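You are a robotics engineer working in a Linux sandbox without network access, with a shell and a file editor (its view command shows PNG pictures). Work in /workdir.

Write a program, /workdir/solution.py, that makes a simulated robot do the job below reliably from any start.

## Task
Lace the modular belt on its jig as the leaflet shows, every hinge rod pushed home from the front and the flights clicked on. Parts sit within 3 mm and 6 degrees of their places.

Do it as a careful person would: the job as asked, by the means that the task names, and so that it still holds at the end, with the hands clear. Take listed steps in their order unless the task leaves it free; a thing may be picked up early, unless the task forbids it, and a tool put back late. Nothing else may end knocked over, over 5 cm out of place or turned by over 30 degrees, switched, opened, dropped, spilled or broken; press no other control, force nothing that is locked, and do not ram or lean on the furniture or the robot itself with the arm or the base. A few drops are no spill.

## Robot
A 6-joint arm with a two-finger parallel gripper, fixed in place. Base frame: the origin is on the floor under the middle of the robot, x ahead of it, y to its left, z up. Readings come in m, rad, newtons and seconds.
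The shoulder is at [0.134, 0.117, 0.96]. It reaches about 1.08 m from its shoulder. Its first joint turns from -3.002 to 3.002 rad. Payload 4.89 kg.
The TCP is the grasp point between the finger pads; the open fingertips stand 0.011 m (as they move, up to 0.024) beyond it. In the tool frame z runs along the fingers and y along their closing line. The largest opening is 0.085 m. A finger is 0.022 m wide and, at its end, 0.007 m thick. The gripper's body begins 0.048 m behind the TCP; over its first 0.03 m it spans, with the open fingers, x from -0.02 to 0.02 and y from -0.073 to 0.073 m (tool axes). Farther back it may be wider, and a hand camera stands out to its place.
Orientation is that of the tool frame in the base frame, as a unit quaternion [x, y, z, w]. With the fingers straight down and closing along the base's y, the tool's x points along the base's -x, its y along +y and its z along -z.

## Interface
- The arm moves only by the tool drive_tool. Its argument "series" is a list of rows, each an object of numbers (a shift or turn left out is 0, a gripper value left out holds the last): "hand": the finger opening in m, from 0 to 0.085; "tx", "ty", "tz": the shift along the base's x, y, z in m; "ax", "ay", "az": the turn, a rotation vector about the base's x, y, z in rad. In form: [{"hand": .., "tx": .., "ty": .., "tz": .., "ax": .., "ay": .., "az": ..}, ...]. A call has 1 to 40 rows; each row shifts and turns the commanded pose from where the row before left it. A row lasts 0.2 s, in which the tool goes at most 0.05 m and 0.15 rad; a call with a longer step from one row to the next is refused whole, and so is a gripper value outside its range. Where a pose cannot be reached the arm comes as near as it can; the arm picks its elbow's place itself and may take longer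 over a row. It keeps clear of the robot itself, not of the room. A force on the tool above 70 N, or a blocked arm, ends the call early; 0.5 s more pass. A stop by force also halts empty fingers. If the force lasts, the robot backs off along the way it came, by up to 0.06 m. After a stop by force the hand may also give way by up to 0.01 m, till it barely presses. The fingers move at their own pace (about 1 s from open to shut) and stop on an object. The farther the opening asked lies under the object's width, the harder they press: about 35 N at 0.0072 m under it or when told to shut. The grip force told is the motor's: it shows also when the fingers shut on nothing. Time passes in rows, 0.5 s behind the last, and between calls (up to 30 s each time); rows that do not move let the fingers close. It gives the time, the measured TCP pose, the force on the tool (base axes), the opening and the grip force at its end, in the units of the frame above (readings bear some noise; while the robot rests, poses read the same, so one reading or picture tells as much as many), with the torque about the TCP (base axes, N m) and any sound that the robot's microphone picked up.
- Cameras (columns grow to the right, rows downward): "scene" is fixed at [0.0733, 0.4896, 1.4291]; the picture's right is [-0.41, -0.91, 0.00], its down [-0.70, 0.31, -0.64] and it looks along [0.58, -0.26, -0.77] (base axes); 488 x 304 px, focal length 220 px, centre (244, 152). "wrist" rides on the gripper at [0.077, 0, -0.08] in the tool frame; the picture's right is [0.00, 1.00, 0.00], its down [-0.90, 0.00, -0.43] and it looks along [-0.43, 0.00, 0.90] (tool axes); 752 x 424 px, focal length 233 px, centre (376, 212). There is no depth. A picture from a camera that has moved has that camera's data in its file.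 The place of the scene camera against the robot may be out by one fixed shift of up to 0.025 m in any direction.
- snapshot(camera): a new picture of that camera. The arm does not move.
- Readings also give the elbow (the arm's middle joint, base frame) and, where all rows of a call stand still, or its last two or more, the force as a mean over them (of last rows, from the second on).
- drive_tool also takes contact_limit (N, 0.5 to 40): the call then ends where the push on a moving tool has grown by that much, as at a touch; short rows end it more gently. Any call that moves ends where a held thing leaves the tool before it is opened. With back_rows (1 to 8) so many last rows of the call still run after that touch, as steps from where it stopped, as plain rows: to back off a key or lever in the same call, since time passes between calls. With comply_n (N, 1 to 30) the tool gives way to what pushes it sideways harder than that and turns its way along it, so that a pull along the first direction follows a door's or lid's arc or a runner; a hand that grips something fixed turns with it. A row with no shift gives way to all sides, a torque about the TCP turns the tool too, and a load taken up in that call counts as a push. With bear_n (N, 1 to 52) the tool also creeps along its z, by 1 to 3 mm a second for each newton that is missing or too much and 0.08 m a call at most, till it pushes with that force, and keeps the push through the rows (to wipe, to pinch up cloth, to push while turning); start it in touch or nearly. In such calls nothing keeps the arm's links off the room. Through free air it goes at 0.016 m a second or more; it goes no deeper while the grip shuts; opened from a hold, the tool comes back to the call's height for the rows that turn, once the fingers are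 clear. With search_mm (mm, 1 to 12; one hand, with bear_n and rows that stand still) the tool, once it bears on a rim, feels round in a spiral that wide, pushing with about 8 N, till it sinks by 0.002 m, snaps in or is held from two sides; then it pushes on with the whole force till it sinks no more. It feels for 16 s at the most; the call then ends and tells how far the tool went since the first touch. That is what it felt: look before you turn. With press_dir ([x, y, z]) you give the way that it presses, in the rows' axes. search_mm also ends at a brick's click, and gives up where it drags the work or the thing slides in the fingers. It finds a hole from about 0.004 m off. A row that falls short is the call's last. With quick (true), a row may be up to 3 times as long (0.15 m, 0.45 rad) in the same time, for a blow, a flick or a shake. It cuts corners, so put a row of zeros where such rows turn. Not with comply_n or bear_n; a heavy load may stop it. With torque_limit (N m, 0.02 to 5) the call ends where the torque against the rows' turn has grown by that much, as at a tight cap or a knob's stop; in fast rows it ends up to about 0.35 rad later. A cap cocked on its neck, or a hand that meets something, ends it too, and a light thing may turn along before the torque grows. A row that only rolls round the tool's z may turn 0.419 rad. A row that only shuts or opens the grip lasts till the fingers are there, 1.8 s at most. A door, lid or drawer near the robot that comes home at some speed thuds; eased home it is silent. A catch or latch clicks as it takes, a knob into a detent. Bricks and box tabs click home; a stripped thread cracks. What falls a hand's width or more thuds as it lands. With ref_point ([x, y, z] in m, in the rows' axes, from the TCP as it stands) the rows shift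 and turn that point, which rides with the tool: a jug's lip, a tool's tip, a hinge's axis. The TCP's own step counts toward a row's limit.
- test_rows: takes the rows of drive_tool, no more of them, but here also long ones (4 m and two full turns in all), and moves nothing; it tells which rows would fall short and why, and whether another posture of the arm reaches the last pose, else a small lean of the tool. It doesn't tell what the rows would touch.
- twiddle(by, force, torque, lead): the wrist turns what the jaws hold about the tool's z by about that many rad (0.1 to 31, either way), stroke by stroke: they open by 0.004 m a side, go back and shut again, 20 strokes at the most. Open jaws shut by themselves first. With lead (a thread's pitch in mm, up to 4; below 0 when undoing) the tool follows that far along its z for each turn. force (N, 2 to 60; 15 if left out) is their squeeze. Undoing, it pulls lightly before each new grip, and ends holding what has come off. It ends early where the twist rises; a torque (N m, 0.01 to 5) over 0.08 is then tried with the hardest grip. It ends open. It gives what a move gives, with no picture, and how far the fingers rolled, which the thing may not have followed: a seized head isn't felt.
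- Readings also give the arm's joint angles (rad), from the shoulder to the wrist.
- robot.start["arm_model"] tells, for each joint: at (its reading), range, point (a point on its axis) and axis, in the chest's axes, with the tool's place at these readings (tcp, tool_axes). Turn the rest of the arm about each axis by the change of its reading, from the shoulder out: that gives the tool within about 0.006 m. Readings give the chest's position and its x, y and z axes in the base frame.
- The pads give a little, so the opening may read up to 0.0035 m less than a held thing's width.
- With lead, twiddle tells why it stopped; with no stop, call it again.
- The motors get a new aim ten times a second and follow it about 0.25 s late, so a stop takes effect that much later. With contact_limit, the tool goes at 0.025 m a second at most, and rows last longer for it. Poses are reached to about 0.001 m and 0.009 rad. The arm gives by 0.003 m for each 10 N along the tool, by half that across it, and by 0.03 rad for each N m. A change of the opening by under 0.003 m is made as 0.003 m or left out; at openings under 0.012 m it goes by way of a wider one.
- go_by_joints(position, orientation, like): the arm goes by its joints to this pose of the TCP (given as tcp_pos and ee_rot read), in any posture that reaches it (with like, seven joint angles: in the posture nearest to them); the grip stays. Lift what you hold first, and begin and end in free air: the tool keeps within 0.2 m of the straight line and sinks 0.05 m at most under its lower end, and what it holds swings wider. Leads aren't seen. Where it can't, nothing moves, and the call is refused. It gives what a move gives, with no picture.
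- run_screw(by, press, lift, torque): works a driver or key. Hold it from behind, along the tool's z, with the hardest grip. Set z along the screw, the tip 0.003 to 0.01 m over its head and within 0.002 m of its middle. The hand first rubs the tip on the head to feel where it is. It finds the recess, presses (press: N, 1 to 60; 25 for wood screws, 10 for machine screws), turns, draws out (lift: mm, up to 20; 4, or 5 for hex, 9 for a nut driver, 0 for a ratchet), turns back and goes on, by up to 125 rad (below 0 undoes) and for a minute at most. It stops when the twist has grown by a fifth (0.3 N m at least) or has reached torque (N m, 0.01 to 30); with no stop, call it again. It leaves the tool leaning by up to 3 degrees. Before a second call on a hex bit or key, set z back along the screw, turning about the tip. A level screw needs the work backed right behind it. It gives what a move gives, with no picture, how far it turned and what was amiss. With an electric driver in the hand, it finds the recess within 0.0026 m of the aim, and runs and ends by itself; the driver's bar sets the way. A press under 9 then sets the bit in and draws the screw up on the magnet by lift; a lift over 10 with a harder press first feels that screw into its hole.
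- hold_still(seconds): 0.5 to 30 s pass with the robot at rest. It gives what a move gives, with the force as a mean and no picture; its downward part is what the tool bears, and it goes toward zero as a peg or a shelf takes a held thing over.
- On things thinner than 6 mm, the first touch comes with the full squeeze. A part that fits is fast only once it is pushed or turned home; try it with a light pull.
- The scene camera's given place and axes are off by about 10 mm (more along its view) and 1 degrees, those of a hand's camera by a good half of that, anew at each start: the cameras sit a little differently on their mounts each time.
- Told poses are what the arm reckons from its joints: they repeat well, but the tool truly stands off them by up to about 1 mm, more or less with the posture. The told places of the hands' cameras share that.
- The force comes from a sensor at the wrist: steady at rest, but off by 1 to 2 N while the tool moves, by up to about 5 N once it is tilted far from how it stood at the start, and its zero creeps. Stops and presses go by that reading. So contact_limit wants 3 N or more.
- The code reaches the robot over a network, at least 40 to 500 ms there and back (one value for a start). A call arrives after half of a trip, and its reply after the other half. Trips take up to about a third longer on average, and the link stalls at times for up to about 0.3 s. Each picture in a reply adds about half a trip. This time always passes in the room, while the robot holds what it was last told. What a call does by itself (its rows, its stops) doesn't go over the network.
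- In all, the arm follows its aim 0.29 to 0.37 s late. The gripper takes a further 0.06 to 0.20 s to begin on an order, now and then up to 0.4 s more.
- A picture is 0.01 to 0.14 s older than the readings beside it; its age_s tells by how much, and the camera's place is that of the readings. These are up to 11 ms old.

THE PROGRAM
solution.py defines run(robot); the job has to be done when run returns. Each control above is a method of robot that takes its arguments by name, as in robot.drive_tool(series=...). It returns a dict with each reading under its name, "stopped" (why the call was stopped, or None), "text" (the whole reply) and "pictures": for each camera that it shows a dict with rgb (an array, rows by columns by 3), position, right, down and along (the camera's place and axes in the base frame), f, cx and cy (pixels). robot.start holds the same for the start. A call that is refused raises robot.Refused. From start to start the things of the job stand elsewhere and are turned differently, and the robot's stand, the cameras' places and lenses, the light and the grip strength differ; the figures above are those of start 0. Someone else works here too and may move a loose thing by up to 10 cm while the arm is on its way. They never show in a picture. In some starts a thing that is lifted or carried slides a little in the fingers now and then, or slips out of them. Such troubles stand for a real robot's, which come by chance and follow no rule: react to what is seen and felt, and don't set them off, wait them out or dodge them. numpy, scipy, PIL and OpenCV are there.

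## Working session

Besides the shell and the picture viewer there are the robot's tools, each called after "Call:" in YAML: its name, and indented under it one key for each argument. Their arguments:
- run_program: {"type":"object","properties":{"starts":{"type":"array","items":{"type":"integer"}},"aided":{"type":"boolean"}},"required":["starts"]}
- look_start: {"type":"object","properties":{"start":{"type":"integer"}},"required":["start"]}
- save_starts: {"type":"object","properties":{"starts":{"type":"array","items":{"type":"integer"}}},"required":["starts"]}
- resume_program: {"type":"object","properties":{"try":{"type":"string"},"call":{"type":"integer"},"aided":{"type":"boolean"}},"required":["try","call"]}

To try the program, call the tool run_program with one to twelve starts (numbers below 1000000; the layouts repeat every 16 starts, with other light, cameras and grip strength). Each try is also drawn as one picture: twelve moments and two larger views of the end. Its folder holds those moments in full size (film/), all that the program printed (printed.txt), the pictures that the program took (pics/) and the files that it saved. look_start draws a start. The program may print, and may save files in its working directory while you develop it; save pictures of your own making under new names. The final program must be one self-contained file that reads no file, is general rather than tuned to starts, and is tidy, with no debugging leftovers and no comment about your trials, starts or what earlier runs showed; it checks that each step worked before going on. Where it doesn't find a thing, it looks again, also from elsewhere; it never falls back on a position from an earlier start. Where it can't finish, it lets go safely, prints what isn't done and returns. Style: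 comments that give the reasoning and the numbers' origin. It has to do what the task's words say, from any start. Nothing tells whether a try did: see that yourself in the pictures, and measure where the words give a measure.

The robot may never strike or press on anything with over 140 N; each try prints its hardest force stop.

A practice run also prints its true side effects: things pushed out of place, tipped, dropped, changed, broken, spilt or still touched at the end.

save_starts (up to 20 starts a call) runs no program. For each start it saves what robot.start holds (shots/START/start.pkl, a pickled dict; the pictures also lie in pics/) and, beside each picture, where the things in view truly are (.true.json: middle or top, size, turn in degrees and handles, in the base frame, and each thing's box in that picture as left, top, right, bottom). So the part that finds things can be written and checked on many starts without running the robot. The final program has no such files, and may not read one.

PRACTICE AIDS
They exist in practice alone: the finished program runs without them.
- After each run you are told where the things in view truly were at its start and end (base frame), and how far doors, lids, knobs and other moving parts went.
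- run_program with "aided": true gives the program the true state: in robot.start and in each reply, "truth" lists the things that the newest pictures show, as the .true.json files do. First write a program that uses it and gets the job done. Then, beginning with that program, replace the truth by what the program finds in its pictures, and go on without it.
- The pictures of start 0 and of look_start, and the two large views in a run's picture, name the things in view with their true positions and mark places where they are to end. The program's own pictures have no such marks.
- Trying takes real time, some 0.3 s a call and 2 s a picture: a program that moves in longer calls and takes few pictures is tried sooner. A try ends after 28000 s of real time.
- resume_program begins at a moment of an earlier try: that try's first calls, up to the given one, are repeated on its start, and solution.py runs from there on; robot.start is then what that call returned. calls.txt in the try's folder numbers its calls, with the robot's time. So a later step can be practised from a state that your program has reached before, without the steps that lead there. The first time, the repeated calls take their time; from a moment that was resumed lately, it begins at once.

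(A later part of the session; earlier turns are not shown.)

```bash
cd /workdir && ls && wc -l src/*.py dev/*.py && cat build.sh && cat src/a_models.py
```

```text
__pycache__
build.sh
dev
pics
runs
shots
solution.py
src
start0
  206 src/a_models.py
  398 src/b_vision.py
  225 src/c_arm.py
  212 src/d_cell.py
  188 src/e_hands.py
   93 src/f_job.py
  111 dev/hook.py
    9 dev/m1.py
   49 dev/m2.py
   61 dev/m3.py
   16 dev/m4.py
   13 dev/m5.py
   15 dev/m6.py
   28 dev/maps.py
   41 dev/off.py
   18 dev/t1.py
   35 dev/t2.py
    8 dev/t3.py
   44 dev/util.py
   57 dev/vis.py
    6 dev/x1.py
   21 dev/x2.py
    6 dev/x3.py
   16 dev/x4.py
   41 dev/xlib.py
 1917 total
#!/bin/sh
# ./build.sh         final program
# ./build.sh X ...   practice program with dev/hook.py and dev/X.py appended
cd /workdir
cat src/[a-z]_*.py > solution.py
if [ -n "$1" ]; then cat dev/hook.py >> solution.py; for f in "$@"; do [ "$f" = hook ] || cat dev/$f.py >> solution.py; done; fi
python3 -m py_compile solution.py && wc -l solution.py
"""Lace the modular belt on its jig, as the leaflet shows.

The leaflet's steps: seven modules go on the jig's teeth, starting at the red comb, plain and
studded by turns, each with its two-knuckle side toward the comb; six rods go into the six
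hinges from the front; three flights are clicked onto the studded modules.

Everything is located by fitting the outline of a solid model to the wrist camera's pictures.
The jig doubles as the target on which that camera's mount is calibrated. Parts are measured
again in the fingers before they are set, and each step is checked by sight and by touch.

Poses are 4 x 4 matrices in the base frame, lengths are metres. The parts' sizes are written
in mm; they were measured in close pictures, scaled by the 40 mm pitch on the jig's label.
"""
import itertools

import cv2
import numpy as np
from scipy.spatial.transform import Rotation

MM = 1e-3
DEG = np.pi / 180
UP = np.array([0.0, 0.0, 1.0])


class Trouble(Exception):
    """A step did not work out; the caller looks again and retries, or gives up."""


# ------------------------------------------------------------------------------ geometry

def pose(shift=(0, 0, 0), turn=(0, 0, 0)):
    T = np.eye(4)
    T[:3, :3] = cv2.Rodrigues(np.array(turn, float))[0]
    T[:3, 3] = shift
    return T


def shift(x=0, y=0, z=0):
    """A pure shift, given in mm."""
    return pose(np.array([x, y, z]) * MM)


def turn(x=0, y=0, z=0):
    """A pure turn, given as a rotation vector in degrees."""
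    return pose(turn=np.array([x, y, z]) * DEG)


def inv(T):
    back = np.eye(4)
    back[:3, :3] = T[:3, :3].T
    back[:3, 3] = -T[:3, :3].T @ T[:3, 3]
    return back


def apply(T, points):
    return np.asarray(points, float) @ T[:3, :3].T + T[:3, 3]


def rotvec(R):
    return Rotation.from_matrix(R[:3, :3]).as_rotvec()


def misfit(place, T):
    """How far T lies from a place, in that place's axes: (shift in mm, turn in degrees)."""
    between = inv(place) @ T
    return between[:3, 3] / MM, rotvec(between) / DEG


def within(place, T, mm, degrees):
    off, turned = misfit(place, T)
    return np.linalg.norm(off) <= mm and np.linalg.norm(turned) <= degrees


def bearing(vector):
    """The direction of a vector seen from above, in degrees."""
    return np.arctan2(vector[1], vector[0]) / DEG


def unit(vector):
    return vector / np.linalg.norm(vector)


def ramp(value, low, high):
    return np.clip((value - low) / (high - low), 0, 1)


# -------------------------------------------------------------------------------- models

def box(x0, x1, y0, y1, z0, z1):
    return np.array(list(itertools.product((x0, x1), (y0, y1), (z0, z1))), float) * MM


def hull(*corner_sets):
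    """A convex piece is just its corners; its outline is taken when it is drawn."""
    return np.vstack(corner_sets)


def lathe(profile, axis):
    """A round piece about the y or z axis, from (height, radius) pairs."""
    angles = np.arange(16) * np.pi / 8
    ring = np.array([[r * np.cos(a), r * np.sin(a), h] for h, r in profile for a in angles])
    return (ring if axis == "z" else ring[:, [0, 2, 1]]) * MM


def knuckle(side, y0, y1):
    """A hinge knuckle: 14 mm across, its bore half a pitch from the module's middle."""
    arc = [(20 + 7 * np.cos(a), 7 + 7 * np.sin(a)) for a in np.linspace(-90, 90, 13) * DEG]
    return np.array([[side * x, y, z] for x, z in arc + [(10, 0), (10, 14)]
                     for y in (y0, y1)]) * MM


class Shape:
    """A solid of one colour, made of convex pieces."""

    def __init__(self, name, colour, pieces):
        self.name, self.colour, self.pieces = name, colour, pieces
        self.corners = np.vstack(pieces)
        self.low, self.high = self.corners.min(0), self.corners.max(0)
        self.middle = (self.low + self.high) / 2

    def resting(self, attitude, gap=0):
        """The pose with this attitude, centred over the origin, `gap` mm above z = 0."""
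        x, y, _ = apply(attitude, self.middle)
        return pose([-x, -y, gap * MM - apply(attitude, self.corners)[:, 2].min()]) @ attitude


PITCH = 40          # mm, from the jig's label
BED_HEIGHT = 24     # mm from the bench top to the jig's bed
BENCH_GUESS = 0.74  # m, a usual bench height; only for the first search, the jig gives the rest

# Module: origin under its middle, x toward the three knuckles, y along the hinges.
_LINK = [box(-11.75, 11.75, -27.7, 27.7, 0, 14), knuckle(1, -5.2, 5.2),
         knuckle(1, 17.3, 27.7), knuckle(1, -17.3, -27.7),
         knuckle(-1, 6.45, 16.15), knuckle(-1, -6.45, -16.15)]
_STUD = lathe([(14, 2.9), (17.65, 2.9), (19.35, 1.75)], "z")
PLAIN = Shape("plain module", "blue", _LINK)
STUDDED = Shape("studded module", "white",
                _LINK + [apply(shift(y=y), _STUD) for y in (-18, 18)])
# Rod: origin under the head, y toward the point.
ROD = Shape("rod", "orange", [lathe([(-12.8, 4.6), (-11.8, 5.6), (-1, 5.6), (0, 4.6)], "y"),
                              lathe([(-1, 2.8), (52, 2.8), (56.1, 1)], "y")])
# Flight: origin under its foot, y along it, z up the chamfered blade.
FLIGHT = Shape("flight", "green",
               [box(-9.85, 9.85, -27.7, 27.7, 0, 8.7),
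                hull(box(-2.8, 2.8, -26.3, 26.3, 3, 35.6), box(-1.4, 1.4, -27.7, 27.7, 3, 35.6),
                     box(-1.4, 1.4, -26.3, 26.3, 3, 37))])

# Jig: origin on the bed at the middle tooth, x away from the red comb, y toward the back.
_TOOTH = hull(box(-5.6, 5.6, -9.6, 9.6, 0, 3.1), box(-3.1, 3.1, -6.9, 6.9, 3.1, 7))
TEETH = Shape("teeth", "spot", [apply(shift(x=k * PITCH), _TOOTH) for k in range(-3, 4)])
PLATE = Shape("plate", "not wood", [box(-185.2, 155, -40, 40, -23, -18)])
BED = Shape("bed", "white", [box(-170, 150, -23, 23, -18, 0)])
COMB = Shape("comb", "red", [box(-168, -137, -28, 28, 0, 14)])
COMB_TOP = np.array([-156, 0, 14]) * MM
BOLTS = [Shape("bolt", "dark", [box(x - 7, x + 7, y - 7, y + 7, -18, -11)])
         for x in (-177, 147) for y in (-32, 32)]
JIG = [TEETH, PLATE, BED, COMB] + BOLTS
# Leaflet: origin in the middle of its lower edge; z runs up the sheet, which leans back.
SHEET = Shape("leaflet", "white", [box(-212, 212, 0, 2, 0, 306)])
SHEET_LEAN = turn(x=-30)
# For keeping clear of it: the sheet with 8 mm to spare, and its foot, in the bench's axes.
PLACARD = Shape("leaflet", "white", [box(-220, 220, -6, 10, 0, 314)])
FOOT = Shape("leaflet's foot", "white", [box(-220, 220, 0, 165, 0, 4)])
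# The stretch of the rod rest under one rod, in that rod's frame.
CRADLE = Shape("rod rest", "dark", [box(-17, 17, 2, 52, -18.6, 1.5)])

# The ways in which each part comes to rest on the bench, the useful one first. A fallen flight
# lies on its foot's edge and its blade's tip, a rod on its head and its point.
RESTS = {
    PLAIN: [PLAIN.resting(turn())],
    STUDDED: [STUDDED.resting(turn())],
    FLIGHT: [FLIGHT.resting(turn()), FLIGHT.resting(turn(y=104))],
    ROD: [ROD.resting(turn(x=-3))],
}
PROPPED_FLIGHT = FLIGHT.resting(turn(y=90))  # fallen, with its blade on the jig's plate
CRADLED_ROD = ROD.resting(turn(), gap=13)    # in the rod rest

# The finished belt in the jig's frame, in the leaflet's order. A hinge lies half a pitch
# behind a module, 7 mm up; a rod is home when its head meets the 56 mm wide belt.
BELT = ([((PLAIN, STUDDED)[k % 2], shift(x=(k - 3) * PITCH)) for k in range(7)]
        + [(ROD, shift((k - 2.5) * PITCH, -28, 7)) for k in range(6)]
        + [(FLIGHT, shift((k - 3) * PITCH, 0, 14)) for k in (1, 3, 5)])


def finger_length(opening):
    """How far the fingertips stand beyond the TCP (mm): they swing on an arc as they shut.

    The ends are the robot's data; the values between were felt on the bench top.
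    """
    return float(np.interp(opening / MM, (11, 20, 40, 56, 70, 85), (24.3, 24, 22.7, 20, 16.5, 11)))


def hand_pieces(opening):
    """The fingers, their links and the palm in the tool frame, as the wrist camera sees them."""
    gap, tip = opening / MM / 2, finger_length(opening)
    side = [box(-11, 11, gap, gap + 7.5, tip - 38, tip),
            hull(box(-8, 8, gap + 7, gap + 13, tip - 5, tip - 4),
                 box(-8, 8, gap + 7, gap + 17, tip - 42, tip - 41)),
            hull(box(-14, 14, gap + 3, gap + 14, tip - 46, tip - 36),
                 box(-20, 20, gap + 2, gap + 14, tip - 58, tip - 57),
                 box(-20, 20, 6, 20, -76, -75)),
            hull(box(-14, 14, gap + 10, gap + 32, tip - 54, tip - 42),
                 box(-14, 14, 25, 50 + gap / 2, -76, -75))]
    return side + [piece * [1, -1, 1] for piece in side] + [box(-30, 30, -38, 38, -76, -62)]
```

```bash
cd /workdir && cat src/b_vision.py
```

```text
# -------------------------------------------------------------------------------- vision

# The colour maps below are ratios between channels, taken after the bench's pine has been
# scaled to this tone; that takes out brightness and colour cast.
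PINE = np.array([210.0, 170.0, 115.0])


def pine_mask(rgb):
    hue, saturation, value = cv2.split(cv2.cvtColor(rgb, cv2.COLOR_RGB2HSV))
    return (hue > 10) & (hue < 25) & (saturation > 55) & (saturation < 170) & (value > 70)


def sample(image, pixels):
    """The image at fractional pixels, which are given as an array (rows, columns, 2)."""
    pixels = np.asarray(pixels, np.float32)
    return cv2.remap(image, pixels[..., 0], pixels[..., 1], cv2.INTER_CUBIC,
                     borderMode=cv2.BORDER_REPLICATE)


def paint(size, outlines):
    """A mask (rows, columns) that is 1 inside the convex hull of each set of pixels."""
    mask = np.zeros(size, np.uint8)
    for pixels in outlines:
        sixteenths = np.round(np.clip(pixels, -4000, 4000) * 16).astype(np.int32)
        cv2.fillConvexPoly(mask, cv2.convexHull(sixteenths), 1, cv2.LINE_8, 4)
    return mask


def grow(mask, pixels):
    return cv2.dilate(mask, cv2.getStructuringElement(cv2.MORPH_ELLIPSE, (2 * pixels + 1,) * 2))


class View:
    """One picture, with the pose of the camera that took it."""

    def __init__(self, picture, mount=np.eye(4)):
        raw = np.ascontiguousarray(picture["rgb"], np.uint8)
        self.pine = pine_mask(raw)
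        gain = PINE / np.median(raw[self.pine], 0) if self.pine.mean() > 0.02 else 1
        self.rgb = (raw * gain).astype(np.float32)
        self.size = raw.shape[:2]
        self.focal = picture["f"]
        self.centre = np.array([picture["cx"], picture["cy"]]) - 0.5
        axes = np.stack([picture["right"], picture["down"], picture["along"]], 1)
        self.told = pose(picture["position"], rotvec(axes))
        self.camera = self.told @ mount
        self.blocked = np.zeros(self.size, np.uint8)
        self.maps = {}

    def colour(self, name):
        """A map from 0 to 1 of how surely each pixel has this colour.

        Each ramp spans the gap between a part's own ratio and that of its nearest
        look-alike: the jig's steel for blue, the floor for green, shaded pine for orange.
        """
        if name not in self.maps:
            r, g, b = cv2.split(self.rgb + 4)
            rules = {
                "blue": lambda: ramp((b - r) / (b + r), 0.16, 0.32),
                "green": lambda: ramp((g - np.maximum(r, b)) / (g + np.maximum(r, b)), 0.06, 0.2),
                "orange": lambda: ramp((r - g) / (r + g), 0.15, 0.23) * ramp(g / b, 1.1, 1.4),
                "red": lambda: ramp((r - g) / (r + g), 0.1, 0.22) * ramp(g / b, 1.35, 1.15),
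                "not wood": lambda: ramp(b / r, 0.62, 0.85),
                "white": lambda: (self.colour("not wood") * ramp(g, 60, 110)
                                  * ramp(np.maximum(b, g) / r, 1.7, 1.4)),
                "dark": lambda: ramp(g, 120, 70),
                # Darker than its surroundings, however the steel bed happens to shine.
                "spot": lambda: ramp(g / cv2.morphologyEx(g, cv2.MORPH_CLOSE, np.ones((41, 41))),
                                     0.85, 0.55),
            }
            self.maps[name] = rules[name]().astype(np.float32)
        return self.maps[name]

    def lens(self, seen):
        """Pixels of points given in the camera's frame."""
        return seen[..., :2] / np.maximum(seen[..., 2:], 5 * MM) * self.focal + self.centre

    def pixels(self, points):
        return self.lens(apply(inv(self.camera), points))

    def on_level(self, pixels, height):
        """Where the rays through these pixels meet a level plane."""
        slopes = (np.asarray(pixels, float) - self.centre) / self.focal
        rays = np.concatenate([slopes, np.ones_like(slopes[..., :1])], -1) @ self.camera[:3, :3].T
        eye = self.camera[:3, 3]
        return eye + rays * (height - eye[2]) / np.minimum(rays[..., 2:], -1e-3)

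    def cover(self, pieces):
        """The mask of convex pieces given in the base frame."""
        seen = [apply(inv(self.camera), piece) for piece in pieces]
        return paint(self.size, [self.lens(s) for s in seen if s[:, 2].max() > 0.02])

    def inside(self, pixels, margin=0):
        return ((pixels >= margin) & (pixels <= np.array(self.size[::-1]) - 1 - margin)).all(-1)


def placed(shape, T):
    return [apply(T, piece) for piece in shape.pieces]


def outline(view, to_camera, shape, blocked):
    """Points along a shape's visible outline: (model points, pixels, outward normals)."""
    rims = []
    for piece in shape.pieces:
        seen = apply(to_camera, piece)
        if seen[:, 2].min() > 0.02:
            pixels = view.lens(seen)
            order = cv2.convexHull(pixels.astype(np.float32), returnPoints=False)[:, 0]
            sides = np.roll(pixels[order], -1, 0) - pixels[order]
            lengths = np.linalg.norm(sides, axis=1) + 1e-9
            normals = sides[:, ::-1] * [1, -1] / lengths[:, None]
            rims.append((piece[order], seen[order, 2], pixels[order], sides, lengths, normals))
    found = [np.zeros((0, 7))]
    for rim in rims:
        corners, depths, starts, sides, lengths, normals = rim
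        marks = np.r_[0, np.cumsum(lengths)]
        along = np.arange(1, marks[-1], max(1.5, marks[-1] / 250))
        i = np.searchsorted(marks, along) - 1
        j = (i + 1) % len(corners)
        share = (along - marks[i]) / lengths[i]
        pixels = starts[i] + sides[i] * share[:, None]
        keep = view.inside(pixels, 4)
        # Blur rounds sharp corners off, and where two pieces meet there is no outline.
        for mark in marks[:-1][(normals * np.roll(normals, 1, 0)).sum(1) < 0.7]:
            keep &= abs((along - mark + marks[-1] / 2) % marks[-1] - marks[-1] / 2) > 1.2
        for other in rims:
            if other is not rim:
                beyond = (pixels + 1.5 * normals[i]) @ other[5].T - (other[2] * other[5]).sum(1)
                keep &= beyond.max(1) > 0.5
        share = (share * depths[i] / (share * depths[i] + (1 - share) * depths[j]))[:, None]
        found.append(np.c_[corners[i] * (1 - share) + corners[j] * share, pixels, normals[i]][keep])
    found = np.vstack(found)
    column, row = np.round(found[:, 3:5]).astype(int).T
    found = found[blocked[row, column] == 0]
    return found[:, :3], found[:, 3:5], found[:, 5:]


def find_edges(view, colour, pixels, normals, reach):
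    """How far along each normal the picture's edge lies (pixels), and whether there is one.

    The edge is the steepest change in the picture at which the part's colour ends.
    """
    steps = np.arange(-reach - 2.5, reach + 2.6, 0.5)
    lines = pixels[:, None] + normals[:, None] * steps[:, None]
    across = (normals[:, ::-1] * [-0.7, 0.7])[:, None]
    profile = sum(sample(view.rgb, lines + k * across) for k in (-1, 0, 1)) / 3
    likeness = sample(view.colour(colour), lines)
    slope = np.linalg.norm(profile[:, 2:] - profile[:, :-2], axis=2)
    before, here, after = slope[:, 2:-4], slope[:, 3:-3], slope[:, 4:-2]
    ends = np.clip(likeness[:, :-8] - likeness[:, 8:], 0, 1)
    steps = steps[4:-4]
    merit = here * ends * ((here > before) & (here >= after) & (ends > 0.25) & (here > 5))
    best = np.arange(len(pixels)), (merit * np.exp(-0.5 * (steps / (reach + 0.5)) ** 2)).argmax(1)
    bend = np.minimum(before[best] - 2 * here[best] + after[best], -1e-6)
    fine = np.clip((before[best] - after[best]) / (2 * bend), -0.5, 0.5)
    return steps[best[1]] + 0.5 * fine, merit[best] > 0


class Fit:
    """Fits a pose so that a model's outline falls on the edges of one or more pictures.

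    `layers` lists (view, shape, mask of hidden pixels). The pose may move from `guess` along
    and about the axes of `frame`; `spread` gives the expected size of these six moves (mm and
    degrees) and `mount_spread` that of the camera's on its mount. A last unknown takes up
    the fraction of a pixel by which blur fattens or thins every outline.
    """
    NOISE = 0.5  # pixels; more than one edge's own scatter, since neighbours err together

    def __init__(self, layers, guess, frame, spread, reaches=(5, 4, 3, 2, 2, 1.5),
                 mount_spread=(0,) * 6, start=(0,) * 6):
        self.guess, self.frame = guess, frame
        self.scale = np.r_[spread, mount_spread, 0.3]
        free = np.flatnonzero(self.scale)
        x = np.r_[start, np.zeros(7)]
        self.support = self.count = 0
        for reach in reaches:
            edges, total = self._edges(x, layers, reach)
            if sum(len(edge[1]) for edge in edges) < 8:
                self.support = 0
                break
            for _ in range(3):
                errors = self._errors(x, edges)
                slopes = np.stack([self._errors(x + 0.01 * np.eye(13)[k], edges) - errors
                                   for k in free], 1) * 100 / self.NOISE
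                weighted = slopes.T / (1 + (errors / (0.3 * reach)) ** 2)
                prior = self.scale[free] ** -2.0
                x[free] -= np.linalg.solve(weighted @ slopes + np.diag(prior),
                                           weighted @ errors / self.NOISE + prior * x[free])
            self.count = int((abs(self._errors(x, edges)) < 0.8).sum())
            self.support = self.count / total
        self.moved = x[:6]
        self.pose, self.mount = self._poses(x)

    def _poses(self, x):
        moved = self.frame @ pose(x[:3] * MM, x[3:6] * DEG) @ inv(self.frame) @ self.guess
        return moved, pose(x[6:9] * MM, x[9:12] * DEG)

    def _edges(self, x, layers, reach):
        T, mount = self._poses(x)
        edges, total = [], 0
        for view, shape, hidden in layers:
            points, pixels, normals = outline(view, inv(view.camera @ mount) @ T, shape, hidden)
            if len(points):
                off, good = find_edges(view, shape.colour, pixels, normals, reach)
                edges.append((view, points[good], normals[good],
                              ((pixels * normals).sum(1) + off)[good]))
                total += len(points)
        return edges, total

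    def _errors(self, x, edges):
        T, mount = self._poses(x)
        return np.concatenate([
            (view.lens(apply(inv(view.camera @ mount) @ T, points)) * normals).sum(1) + x[12] - at
            for view, points, normals, at in edges])


def agreement(view, shape, T, hidden):
    """How well a part's colour fills its silhouette and stops there.

    Gives the share that is filled, the share of a rim round it that has the colour too, and
    the share of the silhouette that is in view at all.
    """
    pixels = view.pixels(apply(T, shape.corners))
    body = view.cover(placed(shape, T))
    rim = grow(body, 4) - grow(body, 1)
    likeness = view.colour(shape.colour)
    seen, seen_rim = (body > 0) & (hidden == 0), (rim > 0) & (hidden == 0)
    if seen.sum() < 20 or not seen_rim.any():
        return 0.0, 1.0, 0.0
    return (likeness[seen].mean(), likeness[seen_rim].mean(),
            seen.sum() / body.sum() * view.inside(pixels).mean())


def match_silhouettes(view, shape, signs, window, guesses):
    """Slides each guess's silhouette over a window of the picture.

    `signs` is +1 on the part's colour, -1 off it and 0 where the picture is hidden. Gives
    (score, pose) for each guess, the best first.
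    """
    zoom = min(1.0, 36 / np.ptp(view.pixels(apply(guesses[0], shape.corners)), axis=0).max())
    corner = np.array(window[:2], float)
    warp = np.c_[np.eye(2) * zoom, -corner * zoom]
    patch = cv2.warpAffine(signs, warp, tuple(np.ceil((window[2:] - corner) * zoom).astype(int)))
    results = []
    for T in guesses:
        pieces = [view.pixels(piece) * zoom for piece in placed(shape, T)]
        low = np.vstack(pieces).min(0) - 3
        size = np.ceil(np.vstack(pieces).max(0) - low + 4).astype(int)[::-1]
        if (size > patch.shape).any():
            continue
        body = paint(size, [piece - low for piece in pieces])
        kernel = 2.0 * body - grow(body, 2)
        scores = cv2.matchTemplate(patch, kernel.astype(np.float32), cv2.TM_CCORR)
        _, best, _, at = cv2.minMaxLoc(scores)
        middle = apply(T, shape.middle)
        moved = view.on_level(view.pixels(middle) + corner + (np.array(at) - low) / zoom, middle[2])
        results.append((best / abs(kernel).sum(), pose(moved - middle) @ T))
    return sorted(results, key=lambda result: -result[0])


def settle(view, shape, guess, hidden, spread=(20, 20, 0.5, 0.5, 0.5, 20)):
    """Fits a part that rests on something level: it is free to slide and turn, little more."""
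    return Fit([(view, shape, hidden)], guess, pose(apply(guess, shape.middle)), spread)


def merit(view, shape, fit, hidden):
    """From 0 to 1: how surely the picture shows this part at the fitted pose."""
    filled, spilt, visible = agreement(view, shape, fit.pose, hidden)
    return (filled - spilt) * (0.4 + 0.6 * fit.support) * ramp(visible, 0.45, 0.7)


def find_parts(view, shape, bench, hidden, wanted):
    """All parts of one shape that rest on the bench where `wanted(point)`: [(merit, pose)]."""
    likeness = view.colour(shape.colour) * (hidden == 0)
    signs = ((2 * likeness - 1) * (hidden == 0)).astype(np.float32)
    count, labels, blobs, middles = cv2.connectedComponentsWithStats(
        (likeness > 0.5).astype(np.uint8))
    found = []
    for label in sorted(range(1, count), key=lambda label: -blobs[label, 4]):
        left, top, width, height, area = blobs[label]
        spot = view.on_level(middles[label], bench + 10 * MM) - 10 * MM * UP
        if area < 20 or not wanted(spot):
            continue
        body = view.cover(placed(shape, pose(spot) @ RESTS[shape][0]))
        if not 0.25 * body.sum() < area < 6 * body.sum():
            continue
        pad = 0.6 * np.ptp(view.pixels(spot + shape.corners), axis=0).max() + 6
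        window = np.array([left - pad, top - pad, left + width + pad, top + height + pad])
        rests = RESTS[shape] + [PROPPED_FLIGHT] * (shape is FLIGHT)
        if shape is ROD:
            # A rod's size hardly tells its height, but the grey of the rest round it does.
            blob = (labels == label).astype(np.uint8)
            around = (grow(blob, 7) > grow(blob, 2)) & (hidden == 0)
            if view.colour("not wood")[around].sum() > around.sum() / 4:
                rests = [CRADLED_ROD]
        # A thin rod misses its silhouette sooner than a broad part does, when turned.
        guesses = [pose(spot) @ turn(z=yaw) @ rest for rest in rests
                   for yaw in range(0, 360, 6 if shape is ROD else 10)]
        # One blob may be two parts that touch in the picture.
        for _ in range(1 + (area > 1.4 * body.sum())):
            fits, tried = [], []
            for score, T in match_silhouettes(view, shape, signs, window, guesses):
                if score < 0.35 or len(tried) == 4:
                    break
                if not any(within(other, T, 6, 13) for other in tried):
                    tried.append(T)
                    fit = settle(view, shape, T, hidden)
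                    fits.append((merit(view, shape, fit, hidden), fit.pose))
            best = max(fits, key=lambda result: result[0], default=(0, None))
            if best[0] < 0.45:
                break
            found.append(best)
            signs[grow(view.cover(placed(shape, best[1])), 1) > 0] = -0.5
    return found


def best_probed(view, probes, spots, yaws):
    """The level pose at which sets of probe points fall best on their colours: (score, pose).

    `probes` lists (points, colour, sign); the score runs from 0 to 1.
    """
    best = (0.0, None)
    for yaw in yaws:
        scores = np.zeros(len(spots))
        for points, colour, sign in probes:
            pixels = view.pixels(spots[:, None] + apply(turn(z=yaw), points))
            seen = view.inside(pixels)
            column, row = np.moveaxis(np.round(pixels * seen[..., None]).astype(int), -1, 0)
            seen &= view.blocked[row, column] == 0
            values = 0.5 + sign * (view.colour(colour)[row, column] - 0.5)
            scores += np.where(seen, values, 0.4).mean(1) / len(probes)
        if scores.max() > best[0]:
            best = scores.max(), pose(spots[scores.argmax()]) @ turn(z=yaw)
    return best


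def grid(xs, ys, zs):
    return np.array(list(itertools.product(xs, ys, zs)), float) * MM


def jig_layers(view, jig, others=()):
    """The outlines that locate the jig: its teeth on the bed and its plate on the bench."""
    def hidden(shapes):
        pieces = [piece for shape in shapes for piece in placed(shape, jig)]
        return view.blocked | grow(view.cover(pieces + list(others)), 3)
    return [(view, TEETH, hidden([COMB])), (view, PLATE, hidden([COMB, BED] + BOLTS))]


def spot_jig(view, combs, yaws):
    """The jig's pose, or None, given some places for the top of its comb and some yaws."""
    teeth = np.arange(-3, 4) * PITCH
    probes = [(grid(teeth, (-3, 0, 3), [5]), "spot", 1),
              (grid(teeth + PITCH / 2, (-14, 0, 14), [0]), "white", 1),
              (grid(teeth, (-34, 34), [-18]), "dark", 1),
              (grid((-163, -156), (-20, 0, 20), [14]), "red", 1),
              (hull(grid(teeth, (-50, 50), [-24]), grid([168], (-20, 0, 20), [-24])),
               "not wood", -1)]
    probes = [(points - COMB_TOP, colour, sign) for points, colour, sign in probes]
    score, T = best_probed(view, probes, combs, yaws)
    if score < 0.62:
        return None
    T = T @ pose(-COMB_TOP)
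    fit = Fit(jig_layers(view, T), T, T, (20, 20, 20, 0, 0, 5), (6, 5, 4, 3, 2, 2))
    return fit.pose if fit.support > 0.5 else None


def find_jig(view):
    """The jig's pose from one picture, or None. Each red patch is tried as its comb."""
    _, _, blobs, middles = cv2.connectedComponentsWithStats(
        (view.colour("red") > 0.4).astype(np.uint8))
    middles = middles[1:][np.argsort(-blobs[1:, 4])[:8]]
    near = range(-15, 16, 5)
    for rise in (0, -0.03, 0.03, -0.06, 0.06) if len(middles) else ():
        level = BENCH_GUESS + rise + BED_HEIGHT * MM + COMB_TOP[2]
        combs = (view.on_level(middles, level)[:, None] + grid(near, near, [0])).reshape(-1, 3)
        jig = spot_jig(view, combs, range(0, 360, 2))
        if jig is not None:
            # The teeth look alike one pitch along; only the comb tells which is which.
            filled, _, visible = agreement(view, COMB, jig, view.blocked)
            if filled > 0.45 and visible > 0.8:
                return jig
    return None


def find_leaflet(view, jig):
    """The leaflet's pose, or None. It stands behind the jig, facing about the same way."""
    along, rise = np.linspace(-195, 195, 9), np.linspace(15, 150, 4)
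    probes = [(apply(SHEET_LEAN, grid(along, [0], [12])), "white", 1),
              (apply(SHEET_LEAN, grid((-200, 200), [0], rise)), "white", 1),
              (grid(along, [-14], [0]), "white", -1),
              (apply(SHEET_LEAN, grid((-230, 230), [0], rise)), "white", -1)]
    spots = apply(jig, grid(range(-300, 301, 12), range(80, 501, 12), [-BED_HEIGHT]))
    score, T = best_probed(view, probes, spots, bearing(jig[:, 0]) + np.arange(-39, 40, 3))
    if score < 0.7:
        return None
    return Fit([(view, SHEET, view.blocked)], T @ SHEET_LEAN, T, (15, 15, 0, 1, 0, 3)).pose
```

```bash
cd /workdir && cat src/c_arm.py
```

```text
# ----------------------------------------------------------------------------------- arm

# The arm's build, read off its joint model: the first joint's axis at shoulder height, the
# two long links, and the wrist's three offsets.
SHOULDER = np.array([0.06, 0, 0.96])
UPPER_ARM, FOREARM, SIDESTEP, WRIST, HAND = 0.425, 0.392, 0.134, 0.1, 0.242
ROLL_LIMIT = 172 * DEG  # the last joint stops at 175 degrees
WIDE = 85 * MM


def hand_down(position, heading, tilt=0):
    """The tool pointing down, its camera looking toward `heading` (degrees).

    A positive tilt swings the fingers forward and so brings the camera lower.
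    """
    return pose(position) @ turn(z=heading) @ turn(y=180 - tilt)


def raised(T, mm):
    return shift(z=mm) @ T


class Posture:
    """How the arm stands, elbow up, when its tool is at T."""

    def __init__(self, T):
        self.tool = T
        along = T[:3, 2]
        wrist = T[:3, 3] - HAND * along
        out = wrist - SHOULDER
        radius = max(np.hypot(*out[:2]), SIDESTEP)
        left = turn(z=bearing(out) - np.arcsin(SIDESTEP / radius) / DEG)[:3, 1]
        axis = unit(np.cross(along, left))
        self.unrolled = np.stack([-axis, np.cross(axis, along), along], 1)
        self.roll = np.arctan2(*(T[:3, 0] @ self.unrolled)[1::-1])
        self.joints = wrist - np.array([0 * axis, WRIST * axis, WRIST * axis + SIDESTEP * left])
        reach = self.joints[2] - SHOULDER
        span = np.linalg.norm(reach)
        bend = np.clip((UPPER_ARM ** 2 + span ** 2 - FOREARM ** 2) / (2 * UPPER_ARM * span), -1, 1)
        lean = np.arccos(reach[2] / span) - np.arccos(bend)
        # Stretched out, the elbow keeps a reserve; leaning back by 0.2 rad, the upper arm may
        # meet the robot's body; a tool that points along `left` is a singularity.
        self.possible = (radius > 0.3 and span < UPPER_ARM + FOREARM - 6 * MM and lean > -0.17
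                         and abs(self.roll) < ROLL_LIMIT and abs(along @ left) < 0.95)

    def balls(self):
        """The wrist's housings and the forearm's end as (x, y, z, radius), drawn generously."""
        forearm = self.joints[2] + 0.1 * unit(SHOULDER - self.joints[2])
        cap = self.joints[0] - 0.02 * self.tool[:3, 2]
        return np.c_[np.vstack([self.joints, forearm, cap]), np.full(5, 0.065)]


def hand_balls(opening):
    """The hand as (x, y, z, radius) in the tool frame.

    The fingers are points on their surface, since they must go within millimetres of things.
    """
    gap, tip = opening / MM / 2, finger_length(opening)
    side = np.vstack([
        np.c_[grid(np.linspace(-11, 11, 6), (gap, gap + 7.5), tip - np.r_[0:40:6]), np.zeros(84)],
        np.c_[grid((-8, 0, 8), [gap + 13], tip - np.r_[5:40:10]), np.zeros(12)],
        np.array([[0, gap + 16, tip - 48, 18], [0, 55, -60, 24]]) * MM])
    body = [[0, 0, z, 42] for z in (-90, -115, -140, -165, -190)]
    # The camera and its bracket stand out on one side, the gripper's plug on the other.
    fittings = [[81, 0, -92, 24], [50, 0, -105, 24], [-38, 0, -92, 21], [-38, 0, -114, 21]]
    return np.vstack([side, side * [1, -1, 1, 1], np.array(body + fittings) * MM])


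def part_balls(shape, T):
    """Points on the edges and faces of the box round a part, at radius zero."""
    points = np.array(list(itertools.product(*np.linspace(shape.low, shape.high, 4).T)))
    return np.c_[apply(T, points), np.zeros(len(points))]


class Obstacles:
    """A level floor and the boxes round the pieces of some solids, given as (shape, pose)."""

    def __init__(self, floor, solids):
        self.floor = floor
        boxes = [(inv(T), piece.min(0), piece.max(0)) for shape, T in solids
                 for piece in shape.pieces]
        self.turns = np.array([back[:3, :3].T for back, _, _ in boxes]).reshape(-1, 3, 3)
        self.shifts = np.array([back[:3, 3] - (low + high) / 2
                                for back, low, high in boxes]).reshape(-1, 1, 3)
        self.halves = np.array([(high - low) / 2 for _, low, high in boxes]).reshape(-1, 1, 3)

    def gap(self, balls):
        """The least distance (mm) from these balls to any obstacle."""
        beyond = abs(balls[:, :3] @ self.turns + self.shifts) - self.halves
        distances = np.linalg.norm(np.maximum(beyond, 0), axis=2) + np.minimum(beyond.max(2), 0)
        return (np.vstack([distances, balls[:, 2] - self.floor]) - balls[:, 3]).min() / MM

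    def room(self, T, balls):
        """The gap left by the wrist and by balls that ride on the tool at T, if T is in reach."""
        posture = Posture(T)
        if not posture.possible:
            return -np.inf
        return self.gap(np.vstack([posture.balls(), np.c_[apply(T, balls[:, :3]), balls[:, 3]]]))


def glide(start, goal):
    """Poses from start to goal, the TCP going straight and the last joint turning evenly.

    The shortest turn of the tool will not do: it often leads through that joint's stop.
    """
    first, last = Posture(start).roll, Posture(goal).roll
    off, _ = misfit(start, goal)
    count = 1 + int(max(np.linalg.norm(off) / 35, abs(last - first) / 0.12,
                        np.linalg.norm(goal[:3, 2] - start[:3, 2]) / 0.12))
    poses = []
    for share in np.arange(1, count) / count:
        T = start + share * (goal - start)
        T[:3, 2] = unit(T[:3, 2])
        T[:3, :3] = Posture(T).unrolled
        poses.append(T @ pose(turn=(0, 0, first + share * (last - first))))
    return poses + [goal]


def plan_route(start, goal, obstacles, balls, margin=12):
    """The lowest clear way from start to goal, as legs of poses, or None.

    A part that is carried low comes to no harm if it slips out. Where the direct way is
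    barred, the route rises, and then also draws in toward the robot, away from the leaflet.
    """
    def via(T, height, inward):
        outward = unit((T[:3, 3] - SHOULDER) * [1, 1, 0])
        return pose((height - T[2, 3]) * UP - inward * MM * outward) @ T

    leaving, arriving = (obstacles.room(T, balls) for T in (start, goal))
    if arriving < 0:
        return None
    needs = min(margin, leaving - 1), margin, min(margin, arriving - 1)
    detours = itertools.product((0, 15, 40, 70, 120, 190), (0, 60, 130, 220, -100))
    for rise, inward in sorted(detours, key=lambda detour: 2 * detour[0] + abs(detour[1])):
        height = max(start[2, 3], goal[2, 3]) + rise * MM
        corners = [start, via(start, height, inward), via(goal, height, inward), goal]
        legs = [glide(a, b) for a, b in zip(corners, corners[1:])]
        if all(obstacles.room(T, balls) >= need for leg, need in zip(legs, needs) for T in leg):
            return legs
    return None


def rows_between(start, goal, pace=45):
    """Rows of drive_tool for a straight move, each of at most `pace` mm and 0.14 rad."""
    step = np.r_[goal[:3, 3] - start[:3, 3], rotvec(goal @ inv(start))]
    count = 1 + int(max(np.linalg.norm(step[:3]) / MM / pace, np.linalg.norm(step[3:]) / 0.14))
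    return [dict(zip(("tx", "ty", "tz", "ax", "ay", "az"), (step / count).tolist()))] * count


class Arm:
    """The robot's moves, each reckoned from its latest reading."""
    REST = [{"tz": 0.0}] * 2  # two still rows outlast the 0.37 s by which the arm lags

    def __init__(self, robot):
        self.robot = robot
        self.reading = robot.start
        self.snaps = 0  # how often the microphone has heard something snap home

    @property
    def pose(self):
        return pose(self.reading["tcp_pos"], Rotation.from_quat(self.reading["ee_rot"]).as_rotvec())

    @property
    def width(self):
        return self.reading["grip_width"]

    def drive(self, rows, **options):
        """Runs the rows; False if something stopped them."""
        for first in range(0, len(rows), 40):
            self.reading = self.robot.drive_tool(series=rows[first:first + 40], **options)
            self.snaps += any(word in str(self.reading.get("heard")) for word in ("snap", "click"))
            if "left the tool" in self.reading["text"]:
                raise Trouble("a part slipped out of the fingers")
            if self.reading["stopped"]:
                return False
        return True

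    def follow(self, legs):
        rows, here = [], self.pose
        for leg in legs:
            if not within(here, leg[-1], 0.5, 0.5):
                for T in leg:
                    rows += rows_between(here, T)
                    here = T
                rows += self.REST
        if not self.drive(rows) or not within(here, self.pose, 8, 4):
            raise Trouble("the arm was held up on its way")

    def move(self, goal, tolerance=2.0):
        """Goes straight to the goal through free air, correcting till within so many mm.

        The joints' dead band is about half a millimetre, so finer aims are not always met.
        """
        for _ in range(3):
            if within(goal, self.pose, tolerance, 0.5):
                return
            if not self.drive(rows_between(self.pose, goal, 20) + self.REST):
                raise Trouble("the arm was held up on its way")

    def feel(self, goal, newtons, pace):
        """Goes straight toward the goal until something pushes back with so many newtons.

        The arm is left slack. Gives how far it ended short of the goal (mm).
        """
        way = unit(goal[:3, 3] - self.pose[:3, 3])
        stopped = not self.drive(rows_between(self.pose, goal, pace), contact_limit=newtons)
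        short = (goal[:3, 3] - self.pose[:3, 3]) @ way / MM
        if not stopped and short > 2:
            self.drive(rows_between(goal, self.pose) + self.REST)
        return short

    def search(self, way, newtons):
        """Feels round for a hole within 3 mm, pushes into it, and leaves the arm slack."""
        self.drive(self.REST, bear_n=newtons, search_mm=3, press_dir=way.tolist())
        # The arm gives by at least 0.15 mm for each newton.
        for _ in range(3):
            force = np.array(self.reading["force"])
            if np.linalg.norm(force) > 4:
                self.drive(rows_between(pose(), pose(0.15 * MM * force)) + self.REST)

    def grip(self, opening):
        if abs(opening - self.width) > 3 * MM:
            self.drive([{"hand": float(opening)}] + self.REST)
```

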